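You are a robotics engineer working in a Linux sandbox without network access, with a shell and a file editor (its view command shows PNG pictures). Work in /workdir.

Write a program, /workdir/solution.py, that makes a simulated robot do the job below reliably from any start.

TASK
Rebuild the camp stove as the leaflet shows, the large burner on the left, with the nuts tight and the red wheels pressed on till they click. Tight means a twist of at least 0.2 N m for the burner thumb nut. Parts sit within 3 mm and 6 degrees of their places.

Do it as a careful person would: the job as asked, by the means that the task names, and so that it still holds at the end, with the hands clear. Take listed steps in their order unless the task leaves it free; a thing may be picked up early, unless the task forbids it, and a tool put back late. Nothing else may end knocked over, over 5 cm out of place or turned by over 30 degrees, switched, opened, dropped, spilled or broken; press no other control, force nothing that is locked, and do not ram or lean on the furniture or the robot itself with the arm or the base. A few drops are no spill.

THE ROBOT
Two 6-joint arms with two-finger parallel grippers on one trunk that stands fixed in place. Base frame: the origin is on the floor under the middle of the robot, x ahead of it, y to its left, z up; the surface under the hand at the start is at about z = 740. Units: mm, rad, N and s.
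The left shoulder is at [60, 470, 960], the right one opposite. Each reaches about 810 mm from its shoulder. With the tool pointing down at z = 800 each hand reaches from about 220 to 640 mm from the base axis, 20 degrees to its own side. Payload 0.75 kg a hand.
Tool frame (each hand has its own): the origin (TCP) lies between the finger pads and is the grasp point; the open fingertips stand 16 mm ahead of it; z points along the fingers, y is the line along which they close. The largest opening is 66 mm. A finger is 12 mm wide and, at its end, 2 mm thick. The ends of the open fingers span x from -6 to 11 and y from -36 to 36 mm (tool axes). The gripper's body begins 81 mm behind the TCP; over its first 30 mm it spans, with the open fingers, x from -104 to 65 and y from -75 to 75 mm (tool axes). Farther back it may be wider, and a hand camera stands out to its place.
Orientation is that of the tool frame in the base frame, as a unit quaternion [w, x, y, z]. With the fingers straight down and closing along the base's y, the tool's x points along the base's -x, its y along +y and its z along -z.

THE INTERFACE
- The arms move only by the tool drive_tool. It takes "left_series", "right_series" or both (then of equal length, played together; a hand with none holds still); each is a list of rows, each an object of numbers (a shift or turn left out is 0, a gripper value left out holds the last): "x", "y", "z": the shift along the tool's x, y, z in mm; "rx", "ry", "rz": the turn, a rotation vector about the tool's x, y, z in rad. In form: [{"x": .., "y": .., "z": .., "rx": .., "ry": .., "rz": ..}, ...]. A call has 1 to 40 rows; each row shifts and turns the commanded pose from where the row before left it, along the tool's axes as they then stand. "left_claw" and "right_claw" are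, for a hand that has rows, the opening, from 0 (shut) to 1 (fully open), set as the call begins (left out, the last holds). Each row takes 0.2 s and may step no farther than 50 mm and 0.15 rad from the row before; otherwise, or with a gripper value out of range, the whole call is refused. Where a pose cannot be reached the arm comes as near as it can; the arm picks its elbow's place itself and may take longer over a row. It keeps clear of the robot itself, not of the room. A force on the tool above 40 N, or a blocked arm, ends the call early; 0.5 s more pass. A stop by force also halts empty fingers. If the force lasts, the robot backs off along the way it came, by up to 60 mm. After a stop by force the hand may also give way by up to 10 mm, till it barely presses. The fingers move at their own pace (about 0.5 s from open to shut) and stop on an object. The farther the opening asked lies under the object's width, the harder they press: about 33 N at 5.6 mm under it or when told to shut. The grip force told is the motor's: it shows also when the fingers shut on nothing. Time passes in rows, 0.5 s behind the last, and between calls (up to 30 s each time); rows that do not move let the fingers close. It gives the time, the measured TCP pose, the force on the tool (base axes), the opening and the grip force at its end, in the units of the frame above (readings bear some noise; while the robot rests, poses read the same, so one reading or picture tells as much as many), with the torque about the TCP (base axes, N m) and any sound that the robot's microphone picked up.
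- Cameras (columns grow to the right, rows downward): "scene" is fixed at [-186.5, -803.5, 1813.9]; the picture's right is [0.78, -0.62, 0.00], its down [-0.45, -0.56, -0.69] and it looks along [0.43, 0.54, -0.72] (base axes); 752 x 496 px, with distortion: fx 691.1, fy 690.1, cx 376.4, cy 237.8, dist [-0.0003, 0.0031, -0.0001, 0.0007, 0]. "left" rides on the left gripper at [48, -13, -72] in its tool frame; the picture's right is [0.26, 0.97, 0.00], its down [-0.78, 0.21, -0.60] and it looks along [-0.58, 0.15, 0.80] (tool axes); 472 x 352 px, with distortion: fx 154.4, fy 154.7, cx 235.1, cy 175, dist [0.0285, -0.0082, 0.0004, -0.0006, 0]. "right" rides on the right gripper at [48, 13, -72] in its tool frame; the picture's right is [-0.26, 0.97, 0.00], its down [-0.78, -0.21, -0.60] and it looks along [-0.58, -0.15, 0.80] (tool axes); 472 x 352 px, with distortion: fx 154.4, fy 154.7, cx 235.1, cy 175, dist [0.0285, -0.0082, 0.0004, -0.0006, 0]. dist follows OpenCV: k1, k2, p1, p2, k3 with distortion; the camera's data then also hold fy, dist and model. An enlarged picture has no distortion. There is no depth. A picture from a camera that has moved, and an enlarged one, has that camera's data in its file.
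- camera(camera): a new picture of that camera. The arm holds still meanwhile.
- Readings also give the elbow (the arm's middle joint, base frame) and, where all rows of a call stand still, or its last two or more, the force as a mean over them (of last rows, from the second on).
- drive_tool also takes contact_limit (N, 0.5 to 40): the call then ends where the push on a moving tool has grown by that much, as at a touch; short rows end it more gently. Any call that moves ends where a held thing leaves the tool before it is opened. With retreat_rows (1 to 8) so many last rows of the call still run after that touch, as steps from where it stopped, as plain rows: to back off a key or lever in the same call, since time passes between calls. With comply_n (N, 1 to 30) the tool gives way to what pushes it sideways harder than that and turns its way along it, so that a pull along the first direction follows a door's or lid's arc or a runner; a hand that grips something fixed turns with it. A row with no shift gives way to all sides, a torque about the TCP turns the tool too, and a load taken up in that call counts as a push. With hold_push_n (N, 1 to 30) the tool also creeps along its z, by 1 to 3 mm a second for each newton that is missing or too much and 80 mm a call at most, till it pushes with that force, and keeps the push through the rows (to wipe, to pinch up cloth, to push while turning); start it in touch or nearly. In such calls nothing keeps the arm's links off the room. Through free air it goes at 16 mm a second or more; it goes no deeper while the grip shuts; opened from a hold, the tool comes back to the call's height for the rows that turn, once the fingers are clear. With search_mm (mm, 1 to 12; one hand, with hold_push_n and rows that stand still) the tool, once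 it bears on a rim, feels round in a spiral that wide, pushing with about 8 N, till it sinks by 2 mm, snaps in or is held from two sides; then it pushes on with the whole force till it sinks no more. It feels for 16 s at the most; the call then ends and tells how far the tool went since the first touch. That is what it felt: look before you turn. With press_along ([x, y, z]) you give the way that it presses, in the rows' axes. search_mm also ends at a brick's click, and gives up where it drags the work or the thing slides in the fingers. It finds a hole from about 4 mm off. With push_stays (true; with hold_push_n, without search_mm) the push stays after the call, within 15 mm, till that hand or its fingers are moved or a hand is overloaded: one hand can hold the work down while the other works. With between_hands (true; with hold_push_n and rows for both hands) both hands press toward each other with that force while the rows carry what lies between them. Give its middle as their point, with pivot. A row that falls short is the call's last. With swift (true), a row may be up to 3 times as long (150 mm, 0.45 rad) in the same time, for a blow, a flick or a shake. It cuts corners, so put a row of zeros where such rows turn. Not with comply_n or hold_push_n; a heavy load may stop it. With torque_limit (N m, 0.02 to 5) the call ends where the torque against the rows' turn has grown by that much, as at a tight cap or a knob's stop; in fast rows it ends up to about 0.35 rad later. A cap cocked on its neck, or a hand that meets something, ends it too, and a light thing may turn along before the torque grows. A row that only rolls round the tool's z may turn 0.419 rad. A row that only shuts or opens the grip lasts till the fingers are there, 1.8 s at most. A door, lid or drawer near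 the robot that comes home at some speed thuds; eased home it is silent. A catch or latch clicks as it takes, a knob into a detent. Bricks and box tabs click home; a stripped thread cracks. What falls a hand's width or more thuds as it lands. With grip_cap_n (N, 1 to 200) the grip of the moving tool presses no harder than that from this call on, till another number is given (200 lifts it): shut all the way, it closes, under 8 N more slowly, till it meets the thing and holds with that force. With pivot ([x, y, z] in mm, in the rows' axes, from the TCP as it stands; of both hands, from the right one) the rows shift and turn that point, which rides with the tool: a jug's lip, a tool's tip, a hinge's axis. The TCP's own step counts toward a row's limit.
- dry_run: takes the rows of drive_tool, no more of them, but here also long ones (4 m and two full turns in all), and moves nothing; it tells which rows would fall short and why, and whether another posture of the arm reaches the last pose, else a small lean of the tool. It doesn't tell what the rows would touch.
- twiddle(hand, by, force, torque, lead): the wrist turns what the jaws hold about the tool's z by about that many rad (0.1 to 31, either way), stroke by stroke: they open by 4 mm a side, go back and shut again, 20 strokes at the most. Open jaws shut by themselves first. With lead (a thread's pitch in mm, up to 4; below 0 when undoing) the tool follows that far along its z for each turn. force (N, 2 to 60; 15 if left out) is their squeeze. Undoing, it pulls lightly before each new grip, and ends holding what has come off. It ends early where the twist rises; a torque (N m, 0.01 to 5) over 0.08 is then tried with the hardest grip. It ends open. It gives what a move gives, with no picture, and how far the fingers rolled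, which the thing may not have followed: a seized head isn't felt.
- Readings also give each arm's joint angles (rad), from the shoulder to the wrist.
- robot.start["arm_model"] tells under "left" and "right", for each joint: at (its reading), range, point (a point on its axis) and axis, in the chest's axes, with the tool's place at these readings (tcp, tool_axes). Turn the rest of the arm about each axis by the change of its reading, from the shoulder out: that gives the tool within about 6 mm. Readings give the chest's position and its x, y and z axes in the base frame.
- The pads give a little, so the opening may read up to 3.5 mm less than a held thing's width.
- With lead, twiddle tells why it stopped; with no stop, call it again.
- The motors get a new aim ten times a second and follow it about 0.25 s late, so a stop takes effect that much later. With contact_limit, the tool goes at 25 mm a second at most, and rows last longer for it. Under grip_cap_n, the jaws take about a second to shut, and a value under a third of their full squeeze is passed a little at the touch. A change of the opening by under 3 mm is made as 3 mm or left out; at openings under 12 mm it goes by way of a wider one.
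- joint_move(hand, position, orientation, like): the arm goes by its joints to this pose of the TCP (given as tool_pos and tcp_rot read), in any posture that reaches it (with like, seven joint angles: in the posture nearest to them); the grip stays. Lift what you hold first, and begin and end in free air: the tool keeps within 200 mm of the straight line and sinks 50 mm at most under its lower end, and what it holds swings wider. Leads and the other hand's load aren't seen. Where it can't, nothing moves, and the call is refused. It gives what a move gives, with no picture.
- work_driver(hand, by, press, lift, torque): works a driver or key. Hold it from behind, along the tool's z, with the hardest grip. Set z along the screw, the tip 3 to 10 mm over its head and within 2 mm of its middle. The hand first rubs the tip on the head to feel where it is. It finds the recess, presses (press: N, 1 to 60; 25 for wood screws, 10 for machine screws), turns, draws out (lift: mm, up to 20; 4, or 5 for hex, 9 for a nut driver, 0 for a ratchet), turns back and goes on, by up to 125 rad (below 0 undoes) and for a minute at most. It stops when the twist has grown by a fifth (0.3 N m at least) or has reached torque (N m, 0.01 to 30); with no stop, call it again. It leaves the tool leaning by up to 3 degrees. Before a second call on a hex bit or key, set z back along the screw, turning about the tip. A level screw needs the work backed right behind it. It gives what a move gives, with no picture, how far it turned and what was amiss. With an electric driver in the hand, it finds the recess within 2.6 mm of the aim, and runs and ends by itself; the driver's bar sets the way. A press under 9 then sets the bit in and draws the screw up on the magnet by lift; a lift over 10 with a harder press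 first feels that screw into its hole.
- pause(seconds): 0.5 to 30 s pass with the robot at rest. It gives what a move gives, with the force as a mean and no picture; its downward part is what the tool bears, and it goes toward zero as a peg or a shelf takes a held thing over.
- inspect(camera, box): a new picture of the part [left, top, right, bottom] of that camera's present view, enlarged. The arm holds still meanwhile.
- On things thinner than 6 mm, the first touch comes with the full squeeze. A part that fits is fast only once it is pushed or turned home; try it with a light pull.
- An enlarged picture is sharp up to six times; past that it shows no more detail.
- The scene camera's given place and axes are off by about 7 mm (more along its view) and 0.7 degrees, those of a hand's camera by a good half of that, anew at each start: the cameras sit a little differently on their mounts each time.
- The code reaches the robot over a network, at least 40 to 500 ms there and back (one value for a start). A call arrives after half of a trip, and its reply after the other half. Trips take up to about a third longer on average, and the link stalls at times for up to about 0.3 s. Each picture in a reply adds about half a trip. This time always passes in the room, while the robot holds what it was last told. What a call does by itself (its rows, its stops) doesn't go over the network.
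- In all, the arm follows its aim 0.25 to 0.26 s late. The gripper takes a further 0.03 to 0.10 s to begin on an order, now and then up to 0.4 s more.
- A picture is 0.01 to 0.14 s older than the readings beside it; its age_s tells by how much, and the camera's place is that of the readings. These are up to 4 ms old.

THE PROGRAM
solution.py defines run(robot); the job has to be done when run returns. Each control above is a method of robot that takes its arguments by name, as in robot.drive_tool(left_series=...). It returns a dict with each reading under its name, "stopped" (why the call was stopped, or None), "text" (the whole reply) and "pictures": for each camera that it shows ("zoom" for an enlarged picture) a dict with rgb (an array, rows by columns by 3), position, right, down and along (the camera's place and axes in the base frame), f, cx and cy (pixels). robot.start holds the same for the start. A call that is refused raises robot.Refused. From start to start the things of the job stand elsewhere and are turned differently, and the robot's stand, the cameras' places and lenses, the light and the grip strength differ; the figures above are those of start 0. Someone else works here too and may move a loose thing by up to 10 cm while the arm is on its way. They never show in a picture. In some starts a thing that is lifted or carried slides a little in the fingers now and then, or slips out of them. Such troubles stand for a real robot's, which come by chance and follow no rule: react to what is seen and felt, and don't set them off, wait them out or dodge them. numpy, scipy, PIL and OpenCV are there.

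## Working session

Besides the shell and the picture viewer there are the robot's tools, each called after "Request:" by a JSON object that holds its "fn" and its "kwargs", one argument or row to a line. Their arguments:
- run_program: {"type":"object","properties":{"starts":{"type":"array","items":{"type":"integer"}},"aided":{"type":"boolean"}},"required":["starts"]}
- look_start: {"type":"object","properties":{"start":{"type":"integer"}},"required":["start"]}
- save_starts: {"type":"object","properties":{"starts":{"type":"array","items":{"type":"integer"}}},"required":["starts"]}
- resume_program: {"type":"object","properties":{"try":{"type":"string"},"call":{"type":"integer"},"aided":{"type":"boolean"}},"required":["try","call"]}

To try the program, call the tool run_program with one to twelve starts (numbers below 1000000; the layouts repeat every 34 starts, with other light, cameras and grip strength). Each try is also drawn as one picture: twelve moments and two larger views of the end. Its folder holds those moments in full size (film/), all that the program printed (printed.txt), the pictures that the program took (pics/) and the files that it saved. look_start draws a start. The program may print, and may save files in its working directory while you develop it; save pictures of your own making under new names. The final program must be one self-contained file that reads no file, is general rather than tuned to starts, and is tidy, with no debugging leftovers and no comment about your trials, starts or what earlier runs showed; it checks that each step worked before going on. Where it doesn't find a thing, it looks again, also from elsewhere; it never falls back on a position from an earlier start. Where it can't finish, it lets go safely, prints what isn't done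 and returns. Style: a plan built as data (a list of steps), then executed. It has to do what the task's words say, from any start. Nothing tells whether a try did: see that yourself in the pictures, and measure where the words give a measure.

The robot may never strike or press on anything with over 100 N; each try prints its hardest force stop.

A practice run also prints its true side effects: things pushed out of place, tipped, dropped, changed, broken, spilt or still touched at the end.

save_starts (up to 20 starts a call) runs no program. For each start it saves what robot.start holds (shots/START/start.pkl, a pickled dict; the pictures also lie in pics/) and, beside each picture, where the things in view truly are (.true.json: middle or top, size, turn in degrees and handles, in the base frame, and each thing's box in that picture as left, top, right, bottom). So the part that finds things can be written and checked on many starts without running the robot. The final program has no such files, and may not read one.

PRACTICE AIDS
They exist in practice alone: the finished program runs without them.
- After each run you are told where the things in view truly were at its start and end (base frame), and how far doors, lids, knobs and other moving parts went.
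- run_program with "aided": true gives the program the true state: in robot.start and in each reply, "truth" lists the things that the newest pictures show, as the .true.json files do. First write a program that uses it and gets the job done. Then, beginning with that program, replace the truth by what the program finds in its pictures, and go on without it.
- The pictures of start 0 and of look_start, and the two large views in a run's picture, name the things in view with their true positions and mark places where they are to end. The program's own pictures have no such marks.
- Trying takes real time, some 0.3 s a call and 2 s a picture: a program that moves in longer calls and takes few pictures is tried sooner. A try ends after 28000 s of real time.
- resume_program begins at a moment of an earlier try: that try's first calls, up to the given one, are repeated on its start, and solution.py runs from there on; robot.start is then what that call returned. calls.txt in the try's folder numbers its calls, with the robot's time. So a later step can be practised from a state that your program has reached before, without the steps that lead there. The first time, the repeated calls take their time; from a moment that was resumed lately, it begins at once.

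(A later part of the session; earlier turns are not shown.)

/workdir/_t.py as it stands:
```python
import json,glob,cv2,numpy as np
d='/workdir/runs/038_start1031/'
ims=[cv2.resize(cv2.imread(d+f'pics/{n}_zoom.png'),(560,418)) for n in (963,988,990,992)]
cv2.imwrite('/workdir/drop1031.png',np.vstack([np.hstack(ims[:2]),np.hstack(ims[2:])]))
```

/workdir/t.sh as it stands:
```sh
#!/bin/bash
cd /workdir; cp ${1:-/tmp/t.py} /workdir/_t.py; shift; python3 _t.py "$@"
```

View /workdir/drop1031.png

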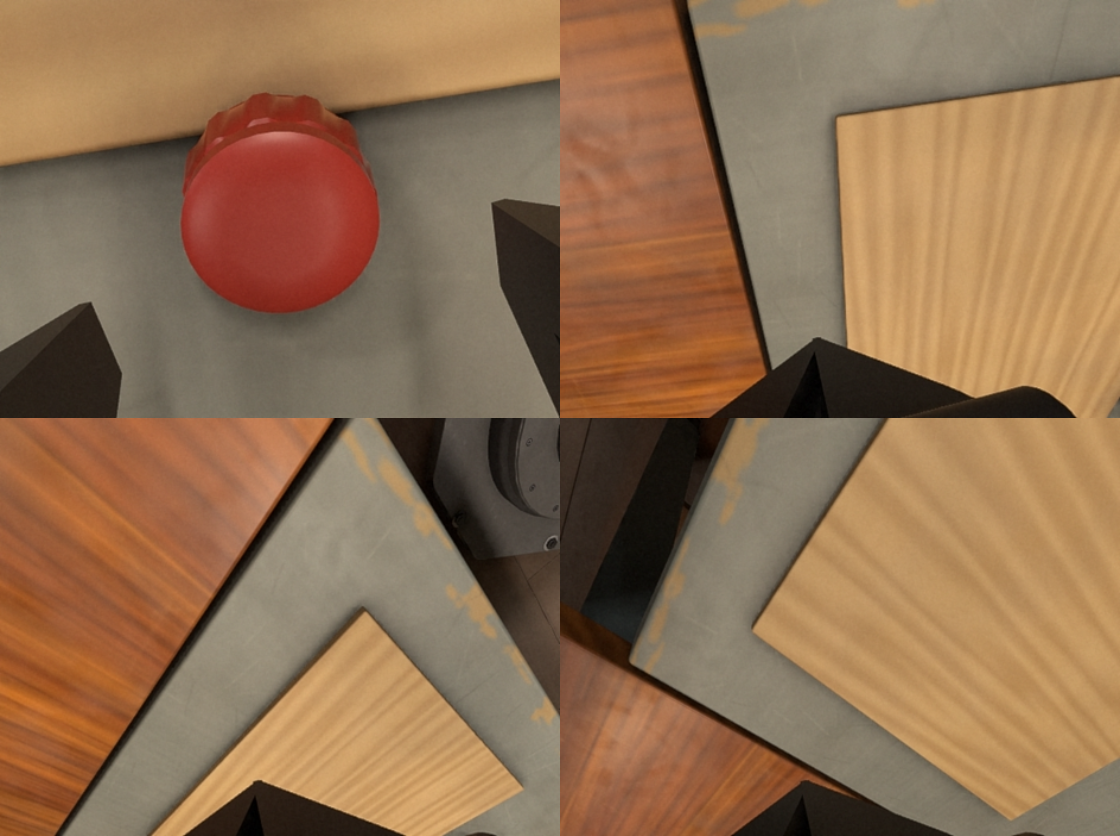

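```bash
cd /workdir && cmp solution.py final_candidate.py && cat > solution.py <<'E'
import numpy as np
def run(robot):
    s = robot.start
    print({k: s[k] for k in ("right_tool_pos", "right_tcp_rot", "right_width", "right_gripper_force", "clock")})
    r = robot.inspect(camera="right", box=[150, 90, 330, 224])
    print([t for t in r.get("truth", []) if "wheel" in t["name"]])
    r = robot.pause(seconds=3)
    print(r["text"])
    r = robot.inspect(camera="right", box=[150, 90, 330, 224])
    print([t for t in r.get("truth", []) if "wheel" in t["name"]])
E
```

```text
(no output)
```

Request:
{"fn": "resume_program", "kwargs": {
  "try": "038_start1031",
  "call": 907,
  "aided": true
}}

```text
start 1031: the program ran to its end; ended at 1696 s after 3 calls; force stops 0; side effects: stove wheel s is still touched; picture: runs/039_start1031/film.png
truly, at the start (base frame, mm): stove body middle [515.0, 25.0, 792.0], turned -90.0 degrees; large burner dish middle [529.0, 448.0, 754.0], turned -14.0 degrees; large ribbed ring middle [552.0, 262.0, 752.0], turned -97.0 degrees; large plain ring middle [392.0, 256.0, 752.0], turned 62.0 degrees; large ribbed ring middle [475.0, 337.0, 752.0], turned -90.0 degrees; large burner plate middle [385.0, 482.0, 748.0], turned 80.0 degrees; pan support middle [681.0, 416.0, 778.0], turned -81.0 degrees; small burner dish middle [683.0, -101.0, 746.0], turned 157.0 degrees; small ribbed ring middle [522.0, -179.0, 752.0], turned -62.0 degrees; small plain ring middle [316.0, -314.0, 744.0], turned -89.0 degrees; small ribbed ring middle [445.0, -343.0, 752.0], turned -156.0 degrees; small burner plate middle [545.0, -461.0, 744.0], turned 55.0 degrees; pan support middle [686.0, -342.0, 778.0], turned -61.0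 degrees; burner thumb nut middle [391.0, 418.0, 754.0], turned -105.0 degrees; gas control wheel middle [317.0, 417.0, 748.0], turned 42.0 degrees; burner thumb nut middle [527.0, -357.0, 754.0], turned -54.0 degrees
truly, at the end (base frame, mm): stove body middle [519.0, 22.0, 792.0], turned -90.0 degrees; large burner dish middle [535.0, 103.0, 799.0], turned -54.0 degrees; large ribbed ring middle [534.0, 103.0, 809.0], turned -116.0 degrees; large plain ring middle [534.0, 102.0, 817.0], turned 97.0 degrees; large ribbed ring middle [534.0, 102.0, 825.0], turned -114.0 degrees; large burner plate middle [534.0, 103.0, 833.0], turned -55.0 degrees; pan support middle [536.0, 102.0, 821.0], turned -90.0 degrees; small burner dish middle [534.0, -57.0, 799.0], turned -147.0 degrees; small ribbed ring middle [534.0, -58.0, 809.0], turned -89.0 degrees; small plain ring middle [534.0, -57.0, 817.0], turned 161.0 degrees; small burner plate middle [533.0, -58.0, 833.0], turned 100.0 degrees; pan support middle [534.0, -57.0, 821.0], turned 0.0 degrees; burner thumb nut middle [535.0, 102.0, 843.0], turned -35.0 degrees; gas control wheel middle [445.0, 103.0, 800.0], turned 38.0 degrees; burner thumb nut middle [534.0, -58.0, 843.0], turned -99.0 degrees; gas control wheel middle [406.0, -420.0, 800.0], turned 111.0 degrees
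{'right_tool_pos': [401.9, -429.4, 816.4], 'right_tcp_rot': [-0.098, 0.646, 0.75, 0.108], 'right_width': 30.7, 'right_gripper_force': 22.9, 'clock': 1691.5}
[{'name': 'gas control wheel', 'centre': [445.0, 103.0, 800.0], 'size': [32.0, 32.0, 17.0], 'yaw': 38.0, 'tilt': 0, 'foot_top_z': [791.0, 808.0]}]
clock: 1695.5
left_tool_pos: [312.6, 487.4, 1022.0]
left_tcp_rot: [0.0, 0.007, 1.0, 0.03]
left_wrist_force: [4.0, -0.3, -0.3]
left_mean force: [3.84, -0.29, -0.41]
left_torque: [0.0, -0.05, 0.0]
left_width: 49.6
left_gripper_force: 0.1
left_joint angles: [-0.023, -0.342, 0.0, 2.051, -0.059, 1.433, -0.028]
left_elbow: [15.1, 469.1, 1263.0]
right_tool_pos: [403.5, -429.8, 817.9]
right_tcp_rot: [-0.096, 0.645, 0.751, 0.108]
right_wrist_force: [0.4, -0.3, -5.4]
right_mean force: [-1.03, -0.02, -5.85]
right_torque: [-0.08, -0.19, -0.06]
right_width: 29.8
right_gripper_force: 23.0
right_joint angles: [-0.049, 0.288, 0.0, 2.114, 0.41, 0.803, 1.075]
right_elbow: [202.0, -477.2, 1231.0]
chest position: [-0.1, -0.1, 959.9]
chest axes: [[1.0, 0.0, 0.0], [0.0, 1.0, 0.0], [0.0, 0.0, 1.0]]
[{'name': 'gas control wheel', 'centre': [445.0, 103.0, 800.0], 'size': [32.0, 32.0, 17.0], 'yaw': 38.0, 'tilt': 0, 'foot_top_z': [791.0, 808.0]}]
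```

```bash
cd /workdir && cp final_candidate.py solution.py && ls runs/039_start1031/pics runs/039_start1031/film && cat > /tmp/t.py <<'E'
import glob,cv2,numpy as np
F=sorted(glob.glob('/workdir/runs/039_start1031/pics/*zoom.png'))
ims=[cv2.resize(cv2.imread(f),(560,418)) for f in F[-2:]]
film=cv2.imread('/workdir/runs/039_start1031/film.png')
b=film[600:,:];b=cv2.resize(b,(1120,int(b.shape[0]*1120/b.shape[1])))
cv2.imwrite('/workdir/hold1031.png',np.vstack([np.hstack(ims),b]))
E
./t.sh
```

```text
runs/039_start1031/film:
00_0s.png
01_64s.png
02_111s.png
03_192s.png
04_266s.png
05_416s.png
06_572s.png
07_826s.png
08_966s.png
09_1192s.png
10_1391s.png
11_1696s.png

runs/039_start1031/pics:
971_zoom.json
971_zoom.png
973_zoom.json
973_zoom.png
```

View /workdir/hold1031.png

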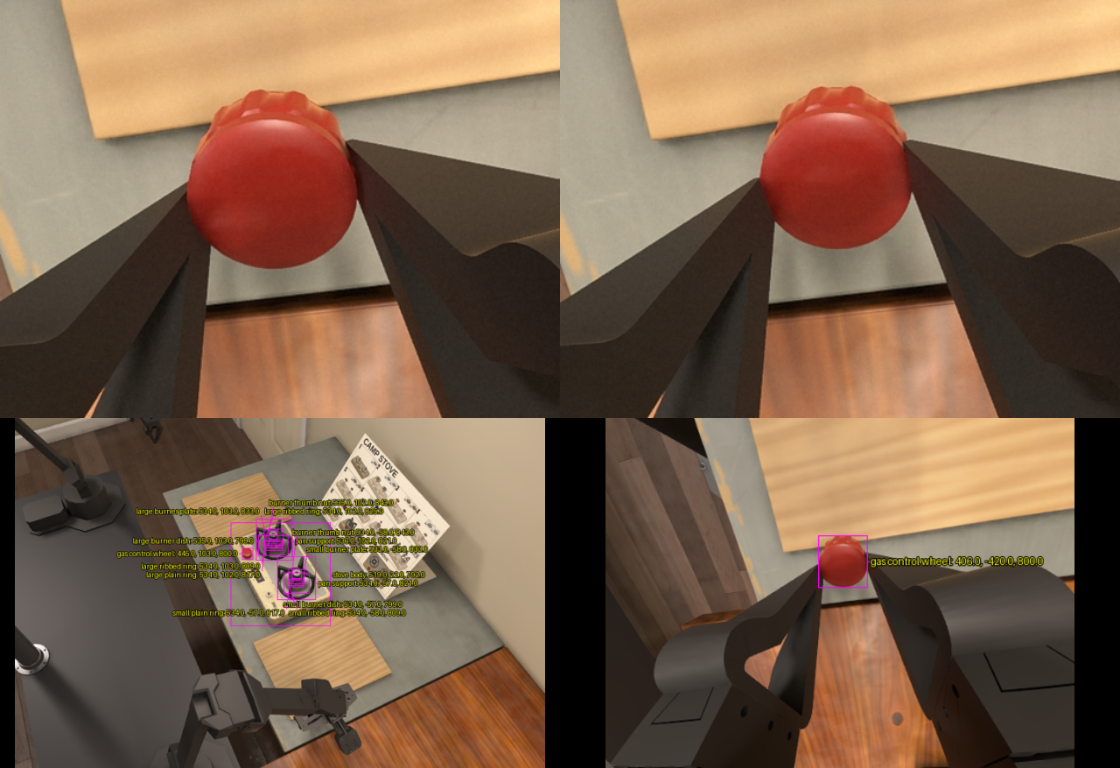

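```bash
cd /workdir && cmp solution.py runs/038_start1031/solution.py && echo same
```

```text
same
```

Request:
{"fn": "run_program", "kwargs": {
  "starts": [1035,1036,1037,1038,1039,1040,1041,1042,1043,1044,1045,1046]
}}

```text
start 1035: the program ran to its end; ended at 1532 s after 819 calls; force stops 0; side effects: none; picture: runs/040_start1035/film.png
truly, at the start (base frame, mm): stove body middle [430.0, -137.0, 792.0], turned 179.0 degrees; large burner dish middle [304.0, 38.0, 746.0], turned 80.0 degrees; large ribbed ring middle [411.0, 124.0, 752.0], turned -167.0 degrees; large plain ring middle [321.0, 218.0, 752.0], turned 47.0 degrees; large ribbed ring middle [425.0, 237.0, 752.0], turned -90.0 degrees; large burner plate middle [577.0, 159.0, 752.0], turned 138.0 degrees; pan support middle [616.0, 305.0, 780.0], turned -40.0 degrees; small burner dish middle [602.0, -328.0, 754.0], turned 5.0 degrees; small ribbed ring middle [463.0, -301.0, 752.0], turned 45.0 degrees; small plain ring middle [307.0, -401.0, 752.0], turned -164.0 degrees; small ribbed ring middle [407.0, -389.0, 752.0], turned 38.0 degrees; small burner plate middle [332.0, -528.0, 750.0], turned 52.0 degrees; pan support middle [613.0, -479.0, 779.0], turned 8.0 degrees; burner thumb nut middle [441.0, 393.0, 746.0], turned 85.0 degrees; gas control wheel middle [303.0, 297.0, 756.0], turned -110.0 degrees; burner thumb nut middle [453.0, -483.0, 754.0], turned -82.0 degrees
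truly, at the end (base frame, mm): stove body middle [428.0, -140.0, 792.0], turned 180.0 degrees; large burner dish middle [507.0, -154.0, 799.0], turned 49.0 degrees; large ribbed ring middle [507.0, -155.0, 809.0], turned -158.0 degrees; large plain ring middle [507.0, -155.0, 817.0], turned -7.0 degrees; large ribbed ring middle [508.0, -154.0, 825.0], turned -138.0 degrees; large burner plate middle [508.0, -154.0, 833.0], turned 70.0 degrees; pan support middle [348.0, -156.0, 821.0], turned -90.0 degrees; small burner dish middle [349.0, -155.0, 799.0], turned 8.0 degrees; small ribbed ring middle [348.0, -154.0, 809.0], turned 60.0 degrees; small plain ring middle [348.0, -154.0, 817.0], turned -150.0 degrees; small ribbed ring middle [348.0, -154.0, 825.0], turned 64.0 degrees; small burner plate middle [347.0, -154.0, 833.0], turned 157.0 degrees; pan support middle [508.0, -155.0, 821.0], turned 90.0 degrees; burner thumb nut middle [348.0, -154.0, 843.0], turned 59.0 degrees; gas control wheel middle [508.0, -65.0, 801.0], turned -51.0 degrees; burner thumb nut middle [508.0, -155.0, 843.0], turned -68.0 degrees
The stove is rebuilt.

start 1036: the program ran to its end; ended at 1766 s after 1036 calls; force stops 0; side effects: none; picture: runs/040_start1036/film.png
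truly, at the start (base frame, mm): stove body middle [515.0, -75.0, 792.0], turned -90.0 degrees; large burner dish middle [606.0, 167.0, 754.0], turned -89.0 degrees; large ribbed ring middle [468.0, 165.0, 752.0], turned 82.0 degrees; large plain ring middle [402.0, 237.0, 752.0], turned -89.0 degrees; large ribbed ring middle [492.0, 239.0, 752.0], turned -89.0 degrees; large burner plate middle [349.0, 51.0, 744.0], turned -89.0 degrees; pan support middle [663.0, 319.0, 780.0], turned 137.0 degrees; small burner dish middle [647.0, -300.0, 754.0], turned 123.0 degrees; small ribbed ring middle [484.0, -269.0, 752.0], turned -178.0 degrees; small plain ring middle [395.0, -426.0, 752.0], turned 83.0 degrees; small ribbed ring middle [534.0, -394.0, 752.0], turned 125.0 degrees; small burner plate middle [413.0, -319.0, 752.0], turned -105.0 degrees; pan support middle [672.0, -447.0, 779.0], turned -82.0 degrees; burner thumb nut middle [448.0, 350.0, 754.0], turned 20.0 degrees; gas control wheel middle [316.0, 358.0, 748.0], turned 61.0 degrees; burner thumb nut middle [484.0, -543.0, 746.0], turned -78.0 degrees
truly, at the end (base frame, mm): stove body middle [511.0, -74.0, 792.0], turned -90.0 degrees; large burner dish middle [526.0, 5.0, 799.0], turned -100.0 degrees; large ribbed ring middle [526.0, 5.0, 809.0], turned 107.0 degrees; large plain ring middle [526.0, 6.0, 817.0], turned -64.0 degrees; large ribbed ring middle [525.0, 6.0, 825.0], turned -87.0 degrees; large burner plate middle [527.0, 6.0, 833.0], turned -90.0 degrees; pan support middle [527.0, 5.0, 821.0], turned 90.0 degrees; small burner dish middle [526.0, -154.0, 799.0], turned 141.0 degrees; small ribbed ring middle [526.0, -153.0, 825.0], turned 110.0 degrees; small plain ring middle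 [526.0, -153.0, 817.0], turned 96.0 degrees; small ribbed ring middle [526.0, -153.0, 809.0], turned 132.0 degrees; small burner plate middle [526.0, -154.0, 833.0], turned -87.0 degrees; pan support middle [527.0, -152.0, 821.0], turned 0.0 degrees; burner thumb nut middle [526.0, 6.0, 843.0], turned 19.0 degrees; gas control wheel middle [436.0, 6.0, 801.0], turned 134.0 degrees; burner thumb nut middle [526.0, -154.0, 843.0], turned -30.0 degrees
The stove is rebuilt.

start 1037: the program ran to its end; ended at 1552 s after 851 calls; force stops 0; side effects: none; picture: runs/040_start1037/film.png
truly, at the start (base frame, mm): stove body middle [465.0, -75.0, 792.0], turned -90.0 degrees; large burner dish middle [551.0, 158.0, 754.0], turned 110.0 degrees; large ribbed ring middle [438.0, 150.0, 752.0], turned -90.0 degrees; large plain ring middle [281.0, 52.0, 744.0], turned 79.0 degrees; large ribbed ring middle [425.0, 237.0, 752.0], turned -90.0 degrees; large burner plate middle [307.0, 341.0, 752.0], turned -68.0 degrees; pan support middle [594.0, 357.0, 778.0], turned 3.0 degrees; small burner dish middle [446.0, -489.0, 754.0], turned 75.0 degrees; small ribbed ring middle [445.0, -296.0, 752.0], turned -122.0 degrees; small plain ring middle [370.0, -280.0, 752.0], turned -174.0 degrees; small ribbed ring middle [503.0, -375.0, 752.0], turned 25.0 degrees; small burner plate middle [303.0, -191.0, 744.0], turned 47.0 degrees; pan support middle [628.0, -467.0, 779.0], turned 67.0 degrees; burner thumb nut middle [358.0, 409.0, 746.0], turned 106.0 degrees; gas control wheel middle [274.0, 239.0, 748.0], turned 66.0 degrees; burner thumb nut middle [365.0, -414.0, 754.0], turned 56.0 degrees
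truly, at the end (base frame, mm): stove body middle [463.0, -74.0, 792.0], turned -89.0 degrees; large burner dish middle [476.0, 7.0, 799.0], turned 98.0 degrees; large ribbed ring middle [476.0, 7.0, 809.0], turned -77.0 degrees; large plain ring middle [476.0, 6.0, 817.0], turned 52.0 degrees; large burner plate middle [477.0, 7.0, 833.0], turned -28.0 degrees; pan support middle [477.0, 5.0, 821.0], turned -90.0 degrees; small burner dish middle [479.0, -153.0, 799.0], turned 116.0 degrees; small ribbed ring middle [479.0, -154.0, 825.0], turned -166.0 degrees; small plain ring middle [479.0, -154.0, 817.0], turned 148.0 degrees; small ribbed ring middle [478.0, -154.0, 809.0], turned 43.0 degrees; small burner plate middle [479.0, -154.0, 833.0], turned 56.0 degrees; pan support middle [479.0, -153.0, 821.0], turned 91.0 degrees; burner thumb nut middle [476.0, 6.0, 843.0], turned 100.0 degrees; gas control wheel middle [386.0, 5.0, 800.0], turned 85.0 degrees; burner thumb nut middle [479.0, -154.0, 842.0], turned 43.0 degrees; gas control wheel middle [389.0, -155.0, 800.0], turned -114.0 degrees
The stove is rebuilt.

start 1038: the program ran to its end; ended at 1532 s after 832 calls; force stops 0; side effects: none; picture: runs/040_start1038/film.png
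truly, at the start (base frame, mm): stove body middle [465.0, 25.0, 792.0], turned -90.0 degrees; large burner dish middle [553.0, 271.0, 754.0], turned -89.0 degrees; large ribbed ring middle [424.0, 260.0, 752.0], turned -104.0 degrees; large plain ring middle [279.0, 109.0, 744.0], turned -3.0 degrees; large ribbed ring middle [439.0, 343.0, 752.0], turned -89.0 degrees; large burner plate middle [334.0, 290.0, 752.0], turned 43.0 degrees; pan support middle [603.0, 411.0, 781.0], turned -57.0 degrees; small burner dish middle [293.0, -182.0, 754.0], turned -96.0 degrees; small ribbed ring middle [430.0, -189.0, 752.0], turned -63.0 degrees; small plain ring middle [612.0, -91.0, 744.0], turned -75.0 degrees; small ribbed ring middle [448.0, -282.0, 752.0], turned -25.0 degrees; small burner plate middle [304.0, -44.0, 744.0], turned -15.0 degrees; pan support middle [638.0, -304.0, 778.0], turned -104.0 degrees; burner thumb nut middle [423.0, 458.0, 754.0], turned 11.0 degrees; gas control wheel middle [271.0, 425.0, 748.0], turned 154.0 degrees; burner thumb nut middle [390.0, -445.0, 746.0], turned 117.0 degrees
truly, at the end (base frame, mm): stove body middle [465.0, 24.0, 792.0], turned -90.0 degrees; large burner dish middle [479.0, 105.0, 799.0], turned -113.0 degrees; large ribbed ring middle [479.0, 105.0, 809.0], turned -121.0 degrees; large plain ring middle [479.0, 104.0, 817.0], turned 9.0 degrees; large ribbed ring middle [480.0, 104.0, 825.0], turned -134.0 degrees; large burner plate middle [480.0, 104.0, 833.0], turned 18.0 degrees; pan support middle [480.0, 103.0, 821.0], turned -90.0 degrees; small burner dish middle [480.0, -55.0, 799.0], turned 119.0 degrees; small ribbed ring middle [480.0, -55.0, 809.0], turned -78.0 degrees; small plain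 ring middle [481.0, -55.0, 817.0], turned -33.0 degrees; small ribbed ring middle [480.0, -56.0, 825.0], turned -57.0 degrees; small burner plate middle [480.0, -56.0, 833.0], turned -12.0 degrees; pan support middle [481.0, -55.0, 821.0], turned -89.0 degrees; burner thumb nut middle [480.0, 104.0, 843.0], turned -96.0 degrees; gas control wheel middle [390.0, 104.0, 800.0], turned -121.0 degrees; burner thumb nut middle [480.0, -56.0, 842.0], turned 23.0 degrees
screw the thumb nut tight on the large burner: the left arm stopped: stopped in row 3 (left hand): the held thing left the tool; the commanded pose is now the measured one
The stove is rebuilt.

start 1039: the program ran to its end; ended at 1723 s after 859 calls; force stops 0; side effects: none; picture: runs/040_start1039/film.png
truly, at the start (base frame, mm): stove body middle [515.0, -75.0, 792.0], turned -90.0 degrees; large burner dish middle [676.0, 158.0, 751.0], turned 173.0 degrees; large ribbed ring middle [531.0, 144.0, 752.0], turned -78.0 degrees; large plain ring middle [337.0, 242.0, 750.0], turned 68.0 degrees; large ribbed ring middle [469.0, 267.0, 752.0], turned -61.0 degrees; large burner plate middle [353.0, 131.0, 752.0], turned 118.0 degrees; pan support middle [675.0, 324.0, 778.0], turned 149.0 degrees; small burner dish middle [605.0, -311.0, 754.0], turned -92.0 degrees; small ribbed ring middle [500.0, -311.0, 752.0], turned 22.0 degrees; small plain ring middle [405.0, -491.0, 752.0], turned 16.0 degrees; small ribbed ring middle [490.0, -381.0, 752.0], turned -92.0 degrees; small burner plate middle [351.0, -146.0, 744.0], turned 134.0 degrees; pan support middle [632.0, -482.0, 780.0], turned -54.0 degrees; burner thumb nut middle [491.0, 340.0, 754.0], turned 178.0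 degrees; gas control wheel middle [334.0, 359.0, 753.0], turned -139.0 degrees; burner thumb nut middle [425.0, -416.0, 754.0], turned -85.0 degrees
truly, at the end (base frame, mm): stove body middle [508.0, -76.0, 792.0], turned -90.0 degrees; large burner dish middle [523.0, 4.0, 799.0], turned 172.0 degrees; large ribbed ring middle [523.0, 4.0, 809.0], turned -62.0 degrees; large plain ring middle [524.0, 3.0, 817.0], turned 166.0 degrees; large ribbed ring middle [523.0, 4.0, 825.0], turned -140.0 degrees; large burner plate middle [523.0, 4.0, 833.0], turned 76.0 degrees; pan support middle [524.0, 3.0, 821.0], turned 89.0 degrees; small burner dish middle [523.0, -156.0, 799.0], turned -75.0 degrees; small ribbed ring middle [523.0, -156.0, 809.0], turned 25.0 degrees; small plain ring middle [523.0, -156.0, 817.0], turned 29.0 degrees; small ribbed ring middle [523.0, -156.0, 825.0], turned -98.0 degrees; small burner plate middle [522.0, -156.0, 833.0], turned 176.0 degrees; pan support middle [524.0, -155.0, 821.0], turned 0.0 degrees; burner thumb nut middle [524.0, 4.0, 843.0], turned 64.0 degrees; gas control wheel middle [434.0, 4.0, 800.0], turned 70.0 degrees; burner thumb nut middle [523.0, -156.0, 843.0], turned -46.0 degrees
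The stove is rebuilt.

start 1040: the program ran to its end; ended at 1956 s after 1046 calls; force stops 0; side effects: none; picture: runs/040_start1040/film.png
truly, at the start (base frame, mm): stove body middle [515.0, -25.0, 792.0], turned -90.0 degrees; large burner dish middle [628.0, 283.0, 754.0], turned 104.0 degrees; large ribbed ring middle [454.0, 209.0, 752.0], turned -113.0 degrees; large plain ring middle [359.0, 206.0, 752.0], turned -156.0 degrees; large ribbed ring middle [475.0, 287.0, 752.0], turned -90.0 degrees; large burner plate middle [349.0, 19.0, 744.0], turned 17.0 degrees; pan support middle [485.0, 418.0, 780.0], turned 176.0 degrees; small burner dish middle [654.0, -267.0, 754.0], turned -70.0 degrees; small ribbed ring middle [471.0, -271.0, 752.0], turned 61.0 degrees; small plain ring middle [373.0, -139.0, 744.0], turned -86.0 degrees; small ribbed ring middle [456.0, -382.0, 752.0], turned 61.0 degrees; small burner plate middle [318.0, -352.0, 744.0], turned 51.0 degrees; pan support middle [609.0, -461.0, 780.0], turned 6.0 degrees; burner thumb nut middle [383.0, 447.0, 746.0], turned 19.0 degrees; gas control wheel middle [353.0, 378.0, 756.0], turned -33.0 degrees; gas control wheel middle [411.0, -487.0, 748.0], turned -37.0 degrees
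truly, at the end (base frame, mm): stove body middle [519.0, -28.0, 792.0], turned -91.0 degrees; large burner dish middle [536.0, 52.0, 799.0], turned 75.0 degrees; large ribbed ring middle [535.0, 51.0, 809.0], turned -98.0 degrees; large plain ring middle [535.0, 51.0, 817.0], turned 135.0 degrees; large ribbed ring middle [535.0, 51.0, 825.0], turned -175.0 degrees; pan support middle [537.0, 51.0, 821.0], turned 89.0 degrees; small burner dish middle [531.0, -108.0, 799.0], turned -152.0 degrees; small ribbed ring middle [532.0, -107.0, 809.0], turned 99.0 degrees; small plain ring middle [531.0, -108.0, 817.0], turned -75.0 degrees; small ribbed ring middle [532.0, -108.0, 825.0], turned 117.0 degrees; small burner plate middle [532.0, -108.0, 833.0], turned 81.0 degrees; pan support middle [531.0, -109.0, 821.0], turned 89.0 degrees; burner thumb nut middle [532.0, -108.0, 843.0], turned -67.0 degrees; gas control wheel middle [442.0, -106.0, 800.0], turned 12.0 degrees; small burner board middle [500.0, -335.0, 744.0], turned -90.0 degrees; large burner board middle [500.0, 285.0, 744.0], turned -90.0 degrees
fit the large plate as layer 5: the fingers missed the large plate
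fit the large plate as layer 5: the large plate is not where it was
fit the small plate as layer 5: the right arm stopped: stopped in row 4 (right hand): the held thing left the tool; the commanded pose is now the measured one
screw the thumb nut tight on the large burner: the left arm stopped: stopped in row 1 (left hand): the held thing left the tool; the commanded pose is now the measured one
screw the thumb nut tight on the small burner: the stove is not where it was
The stove is rebuilt.

start 1041: the program ran to its end; ended at 2014 s after 951 calls; force stops 0; side effects: none; picture: runs/040_start1041/film.png
truly, at the start (base frame, mm): stove body middle [515.0, -75.0, 792.0], turned -90.0 degrees; large burner dish middle [588.0, 163.0, 754.0], turned -90.0 degrees; large ribbed ring middle [473.0, 135.0, 752.0], turned -28.0 degrees; large plain ring middle [346.0, 297.0, 752.0], turned -74.0 degrees; large ribbed ring middle [457.0, 256.0, 752.0], turned -85.0 degrees; large burner plate middle [317.0, 119.0, 748.0], turned 139.0 degrees; pan support middle [648.0, 309.0, 781.0], turned -51.0 degrees; small burner dish middle [676.0, -152.0, 746.0], turned -7.0 degrees; small ribbed ring middle [475.0, -310.0, 752.0], turned 167.0 degrees; small plain ring middle [392.0, -542.0, 744.0], turned -131.0 degrees; small ribbed ring middle [446.0, -420.0, 752.0], turned 154.0 degrees; small burner plate middle [350.0, 11.0, 744.0], turned 36.0 degrees; pan support middle [664.0, -447.0, 780.0], turned -12.0 degrees; burner thumb nut middle [460.0, 346.0, 754.0], turned 13.0 degrees; gas control wheel middle [371.0, 389.0, 748.0], turned -82.0 degrees; burner thumb nut middle [461.0, -548.0, 746.0], turned -58.0 degrees
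truly, at the end (base frame, mm): stove body middle [510.0, -77.0, 792.0], turned -88.0 degrees; large burner dish middle [522.0, 4.0, 799.0], turned -105.0 degrees; large ribbed ring middle [521.0, 3.0, 809.0], turned 7.0 degrees; large plain ring middle [521.0, 4.0, 817.0], turned -160.0 degrees; large ribbed ring middle [521.0, 4.0, 825.0], turned -155.0 degrees; large burner plate middle [521.0, 4.0, 833.0], turned 143.0 degrees; pan support middle [522.0, 4.0, 821.0], turned -88.0 degrees; small burner dish middle [528.0, -156.0, 799.0], turned -23.0 degrees; small ribbed ring middle [529.0, -156.0, 825.0], turned 152.0 degrees; small plain ring middle [528.0, -156.0, 817.0], turned -94.0 degrees; small ribbed ring middle [529.0, -156.0, 809.0], turned 170.0 degrees; small burner plate middle [529.0, -155.0, 833.0], turned 7.0 degrees; pan support middle [529.0, -155.0, 821.0], turned 2.0 degrees; burner thumb nut middle [522.0, 4.0, 843.0], turned -98.0 degrees; gas control wheel middle [432.0, 0.0, 800.0], turned 150.0 degrees; burner thumb nut middle [528.0, -156.0, 843.0], turned -15.0 degrees
screw the thumb nut tight on the large burner: the thumb nut is not on its stud
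press a red wheel on for the small burner: the red wheel has tipped in the fingers
The stove is rebuilt.

start 1042: the program ran to its end; ended at 1715 s after 929 calls; force stops 0; side effects: none; picture: runs/040_start1042/film.png
truly, at the start (base frame, mm): stove body middle [489.0, 17.0, 792.0], turned -7.0 degrees; large burner dish middle [650.0, 258.0, 754.0], turned 19.0 degrees; large ribbed ring middle [488.0, 200.0, 752.0], turned -90.0 degrees; large plain ring middle [370.0, 324.0, 752.0], turned -54.0 degrees; large ribbed ring middle [475.0, 287.0, 752.0], turned -90.0 degrees; large burner plate middle [392.0, 200.0, 752.0], turned -90.0 degrees; pan support middle [614.0, 418.0, 779.0], turned -180.0 degrees; small burner dish middle [651.0, -180.0, 752.0], turned -27.0 degrees; small ribbed ring middle [495.0, -217.0, 752.0], turned -56.0 degrees; small plain ring middle [329.0, -154.0, 744.0], turned 91.0 degrees; small ribbed ring middle [516.0, -321.0, 752.0], turned -40.0 degrees; small burner plate middle [414.0, -212.0, 752.0], turned 121.0 degrees; pan support middle [691.0, -383.0, 781.0], turned 71.0 degrees; burner thumb nut middle [520.0, 435.0, 746.0], turned -94.0 degrees; gas control wheel middle [378.0, 418.0, 754.0], turned -151.0 degrees; burner thumb nut middle [461.0, -481.0, 746.0], turned -77.0 degrees
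truly, at the end (base frame, mm): stove body middle [488.0, 24.0, 792.0], turned -6.0 degrees; large burner dish middle [410.0, 47.0, 799.0], turned -11.0 degrees; large ribbed ring middle [410.0, 47.0, 809.0], turned -115.0 degrees; large plain ring middle [410.0, 47.0, 817.0], turned -89.0 degrees; large ribbed ring middle [410.0, 47.0, 825.0], turned -123.0 degrees; large burner plate middle [410.0, 47.0, 833.0], turned -120.0 degrees; pan support middle [571.0, 30.0, 821.0], turned 84.0 degrees; small burner dish middle [570.0, 31.0, 799.0], turned 16.0 degrees; small ribbed ring middle [569.0, 31.0, 809.0], turned -98.0 degrees; small plain ring middle [569.0, 31.0, 817.0], turned 104.0 degrees; small ribbed ring middle [569.0, 31.0, 825.0], turned -78.0 degrees; small burner plate middle [568.0, 31.0, 833.0], turned 15.0 degrees; pan support middle [410.0, 47.0, 821.0], turned 84.0 degrees; burner thumb nut middle [569.0, 31.0, 842.0], turned 139.0 degrees; gas control wheel middle [401.0, -42.0, 801.0], turned 67.0 degrees; burner thumb nut middle [410.0, 47.0, 843.0], turned -130.0 degrees
fit the small dish as layer 1: the small dish is not where it was
The stove is rebuilt.

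start 1043: the program ran to its end; ended at 1518 s after 829 calls; force stops 0; side effects: none; picture: runs/040_start1043/film.png
truly, at the start (base frame, mm): stove body middle [465.0, -25.0, 792.0], turned -90.0 degrees; large burner dish middle [538.0, 213.0, 754.0], turned -90.0 degrees; large ribbed ring middle [412.0, 196.0, 752.0], turned 133.0 degrees; large plain ring middle [646.0, 115.0, 744.0], turned 92.0 degrees; large ribbed ring middle [425.0, 287.0, 752.0], turned -90.0 degrees; large burner plate middle [306.0, 61.0, 744.0], turned 24.0 degrees; pan support middle [608.0, 403.0, 778.0], turned -76.0 degrees; small burner dish middle [614.0, -266.0, 753.0], turned 129.0 degrees; small ribbed ring middle [513.0, -264.0, 752.0], turned 86.0 degrees; small plain ring middle [290.0, -306.0, 749.0], turned 154.0 degrees; small ribbed ring middle [445.0, -321.0, 752.0], turned 137.0 degrees; small burner plate middle [617.0, -137.0, 744.0], turned -77.0 degrees; pan support middle [557.0, -464.0, 780.0], turned -93.0 degrees; burner thumb nut middle [452.0, 360.0, 754.0], turned 146.0 degrees; gas control wheel middle [268.0, 267.0, 748.0], turned -126.0 degrees; burner thumb nut middle [364.0, -362.0, 754.0], turned 115.0 degrees
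truly, at the end (base frame, mm): stove body middle [468.0, -25.0, 792.0], turned -90.0 degrees; large burner dish middle [482.0, 56.0, 799.0], turned -103.0 degrees; large ribbed ring middle [482.0, 55.0, 809.0], turned 124.0 degrees; large plain ring middle [482.0, 55.0, 817.0], turned 107.0 degrees; large ribbed ring middle [483.0, 55.0, 825.0], turned -172.0 degrees; large burner plate middle [482.0, 55.0, 833.0], turned 0.0 degrees; pan support middle [483.0, 54.0, 821.0], turned -90.0 degrees; small burner dish middle [484.0, -105.0, 799.0], turned 164.0 degrees; small ribbed ring middle [483.0, -105.0, 809.0], turned 94.0 degrees; small plain ring middle [483.0, -105.0, 817.0], turned 46.0 degrees; small ribbed ring middle [483.0, -105.0, 825.0], turned 141.0 degrees; small burner plate middle [484.0, -104.0, 833.0], turned -90.0 degrees; pan support middle [485.0, -104.0, 821.0], turned 0.0 degrees; burner thumb nut middle [482.0, 55.0, 843.0], turned 46.0 degrees; burner thumb nut middle [483.0, -105.0, 842.0], turned 106.0 degrees; gas control wheel middle [393.0, -105.0, 800.0], turned 41.0 degrees
fit the large ribbed ring as layer 2: the fingers missed the large ribbed ring
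fit the large ribbed ring as layer 2: the large ribbed ring is not where it was
The stove is rebuilt.

start 1044: the program ran to its end; ended at 1660 s after 936 calls; force stops 0; side effects: none; picture: runs/040_start1044/film.png
truly, at the start (base frame, mm): stove body middle [565.0, -75.0, 792.0], turned -90.0 degrees; large burner dish middle [640.0, 164.0, 754.0], turned -97.0 degrees; large ribbed ring middle [522.0, 173.0, 752.0], turned -157.0 degrees; large plain ring middle [411.0, 235.0, 752.0], turned 121.0 degrees; large ribbed ring middle [537.0, 252.0, 752.0], turned -97.0 degrees; large burner plate middle [393.0, -43.0, 744.0], turned 24.0 degrees; pan support middle [756.0, 315.0, 778.0], turned -165.0 degrees; small burner dish middle [678.0, -297.0, 754.0], turned 179.0 degrees; small ribbed ring middle [515.0, -319.0, 752.0], turned 137.0 degrees; small plain ring middle [401.0, -150.0, 744.0], turned 144.0 degrees; small ribbed ring middle [599.0, -359.0, 752.0], turned -172.0 degrees; small burner plate middle [415.0, -542.0, 748.0], turned 37.0 degrees; pan support middle [683.0, -464.0, 781.0], turned -13.0 degrees; burner thumb nut middle [523.0, 365.0, 754.0], turned 43.0 degrees; gas control wheel middle [452.0, 381.0, 756.0], turned -174.0 degrees; burner thumb nut middle [551.0, -480.0, 754.0], turned 80.0 degrees
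truly, at the end (base frame, mm): stove body middle [566.0, -75.0, 792.0], turned -91.0 degrees; large burner dish middle [582.0, 5.0, 799.0], turned -140.0 degrees; large ribbed ring middle [582.0, 5.0, 809.0], turned -120.0 degrees; large plain ring middle [582.0, 4.0, 817.0], turned 169.0 degrees; large ribbed ring middle [582.0, 4.0, 825.0], turned -69.0 degrees; large burner plate middle [582.0, 4.0, 833.0], turned -2.0 degrees; pan support middle [583.0, 4.0, 821.0], turned 179.0 degrees; small burner dish middle [580.0, -155.0, 799.0], turned -169.0 degrees; small ribbed ring middle [581.0, -155.0, 825.0], turned 86.0 degrees; small plain ring middle [581.0, -155.0, 817.0], turned -171.0 degrees; small ribbed ring middle [581.0, -155.0, 809.0], turned -162.0 degrees; small burner plate middle [582.0, -155.0, 832.0], turned 138.0 degrees; pan support middle [581.0, -154.0, 821.0], turned 0.0 degrees; burner thumb nut middle [582.0, 5.0, 843.0], turned 31.0 degrees; gas control wheel middle [492.0, 5.0, 800.0], turned -145.0 degrees; burner thumb nut middle [580.0, -155.0, 842.0], turned 21.0 degrees
fit the small plain ring as layer 3: the fingers missed the small plain ring
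fit the small plain ring as layer 3: the small plain ring is not where it was
The stove is rebuilt.

start 1045: the program ran to its end; ended at 2444 s after 1199 calls; force stops 0; side effects: none; picture: runs/040_start1045/film.png
truly, at the start (base frame, mm): stove body middle [575.0, 102.0, 792.0], turned 179.0 degrees; large burner dish middle [710.0, 289.0, 754.0], turned 172.0 degrees; large ribbed ring middle [612.0, 291.0, 752.0], turned -91.0 degrees; large plain ring middle [397.0, 412.0, 749.0], turned 5.0 degrees; large ribbed ring middle [504.0, 393.0, 752.0], turned 23.0 degrees; large burner plate middle [398.0, 306.0, 751.0], turned -19.0 degrees; pan support middle [741.0, 488.0, 778.0], turned -62.0 degrees; small burner dish middle [696.0, -174.0, 754.0], turned 91.0 degrees; small ribbed ring middle [548.0, -161.0, 752.0], turned 131.0 degrees; small plain ring middle [464.0, -197.0, 752.0], turned 158.0 degrees; small ribbed ring middle [562.0, -256.0, 752.0], turned 149.0 degrees; small burner plate middle [387.0, -108.0, 749.0], turned 117.0 degrees; pan support middle [686.0, -306.0, 781.0], turned -13.0 degrees; burner thumb nut middle [579.0, 560.0, 746.0], turned 0.0 degrees; gas control wheel middle [406.0, 513.0, 748.0], turned 11.0 degrees; burner thumb nut middle [513.0, -397.0, 746.0], turned -32.0 degrees
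truly, at the end (base frame, mm): stove body middle [577.0, 101.0, 792.0], turned 178.0 degrees; large burner dish middle [656.0, 84.0, 799.0], turned -177.0 degrees; large ribbed ring middle [657.0, 83.0, 809.0], turned -71.0 degrees; large plain ring middle [657.0, 84.0, 817.0], turned 86.0 degrees; large ribbed ring middle [656.0, 84.0, 825.0], turned 60.0 degrees; large burner plate middle [656.0, 84.0, 833.0], turned 65.0 degrees; pan support middle [657.0, 82.0, 821.0], turned -92.0 degrees; small burner dish middle [496.0, 89.0, 799.0], turned 135.0 degrees; small ribbed ring middle [496.0, 88.0, 809.0], turned 171.0 degrees; small plain ring middle [497.0, 88.0, 817.0], turned -152.0 degrees; small ribbed ring middle [496.0, 88.0, 825.0], turned -170.0 degrees; small burner plate middle [496.0, 87.0, 833.0], turned 51.0 degrees; pan support middle [497.0, 89.0, 821.0], turned -2.0 degrees; burner thumb nut middle [656.0, 83.0, 843.0], turned -146.0 degrees; gas control wheel middle [499.0, 178.0, 800.0], turned -86.0 degrees; burner thumb nut middle [496.0, 88.0, 843.0], turned 50.0 degrees
fit the small plate as layer 5: the left arm stopped: stopped in row 1 (left hand): the held thing left the tool; the commanded pose is now the measured one
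fit the small plate as layer 5: the fingers did not get down to the small plate
The stove is rebuilt.

start 1046: the program ran to its end; ended at 1660 s after 953 calls; force stops 0; side effects: none; picture: runs/040_start1046/film.png
truly, at the start (base frame, mm): stove body middle [434.0, -12.0, 792.0], turned -8.0 degrees; large burner dish middle [697.0, 228.0, 746.0], turned -77.0 degrees; large ribbed ring middle [436.0, 196.0, 752.0], turned -93.0 degrees; large plain ring middle [343.0, 300.0, 752.0], turned -37.0 degrees; large ribbed ring middle [427.0, 283.0, 752.0], turned -93.0 degrees; large burner plate middle [325.0, 174.0, 752.0], turned 157.0 degrees; pan support middle [604.0, 385.0, 778.0], turned 17.0 degrees; small burner dish middle [527.0, -325.0, 754.0], turned 78.0 degrees; small ribbed ring middle [416.0, -224.0, 752.0], turned 10.0 degrees; small plain ring middle [270.0, -423.0, 751.0], turned 14.0 degrees; small ribbed ring middle [416.0, -332.0, 752.0], turned -115.0 degrees; small burner plate middle [293.0, -216.0, 749.0], turned -130.0 degrees; pan support middle [540.0, -459.0, 780.0], turned -168.0 degrees; burner thumb nut middle [487.0, 448.0, 746.0], turned -140.0 degrees; gas control wheel middle [330.0, 432.0, 748.0], turned 64.0 degrees; burner thumb nut middle [422.0, -428.0, 754.0], turned -97.0 degrees
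truly, at the end (base frame, mm): stove body middle [434.0, -11.0, 792.0], turned -8.0 degrees; large burner dish middle [356.0, 15.0, 799.0], turned -146.0 degrees; large ribbed ring middle [357.0, 15.0, 825.0], turned -133.0 degrees; large plain ring middle [357.0, 15.0, 817.0], turned -78.0 degrees; large ribbed ring middle [357.0, 15.0, 809.0], turned -129.0 degrees; large burner plate middle [357.0, 14.0, 833.0], turned 135.0 degrees; pan support middle [358.0, 15.0, 821.0], turned -8.0 degrees; small burner dish middle [514.0, -9.0, 799.0], turned 150.0 degrees; small ribbed ring middle [514.0, -8.0, 809.0], turned 72.0 degrees; small plain ring middle [515.0, -9.0, 817.0], turned 124.0 degrees; small ribbed ring middle [515.0, -8.0, 825.0], turned -50.0 degrees; small burner plate middle [516.0, -8.0, 833.0], turned 166.0 degrees; pan support middle [516.0, -7.0, 821.0], turned -98.0 degrees; burner thumb nut middle [357.0, 15.0, 843.0], turned 156.0 degrees; gas control wheel middle [344.0, -74.0, 800.0], turned -137.0 degrees; burner thumb nut middle [515.0, -8.0, 843.0], turned -11.0 degrees
The stove is rebuilt.
```

```bash
cd /workdir && cat > /tmp/t.py <<'E'
import glob,cv2,numpy as np
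D=sorted(glob.glob('/workdir/runs/038_start*'))+sorted(glob.glob('/workdir/runs/040_start*'))
def red(im):
    b,g,r=[im[...,k].astype(float) for k in range(3)]
    return (r>1.9*g)&(r>1.9*b)&(r>60)&(g<1.35*b+12)
for name,DD in (('a',D[:12]),('b',D[12:])):
    tiles=[]
    for d in DD:
        C=[l.split() for l in open(d+'/calls.txt')]
        F=sorted((f for f in glob.glob(d+'/pics/*.png') if not f.split('/')[-1].startswith('000_')),key=lambda f:int(f.split('/')[-1].split('_')[0]))
        P=[int(c[0]) for c in C if c[3] in('camera','inspect')]
        ims=[cv2.resize(cv2.imread(f),(236,176),interpolation=cv2.INTER_AREA) for f in F[-3:]]
        t=np.hstack(ims);cv2.putText(t,d[-4:],(4,16),0,0.6,(0,255,255),2);tiles.append(t)
    cv2.imwrite(f'/workdir/ends_{name}.png',np.vstack([np.hstack(tiles[k:k+2]) for k in range(0,12,2)]))
E
./t.sh; grep -l "no click" runs/038_*/printed.txt runs/040_*/printed.txt; grep -L "The stove is rebuilt" runs/038_*/printed.txt runs/040_*/printed.txt; cat runs/038_*/printed.txt runs/040_*/printed.txt | grep -c "left the tool"; grep -l "left the tool" runs/038_*/printed.txt runs/040_*/printed.txt | wc -l
```

```text
runs/038_start1031/printed.txt
14
10
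```

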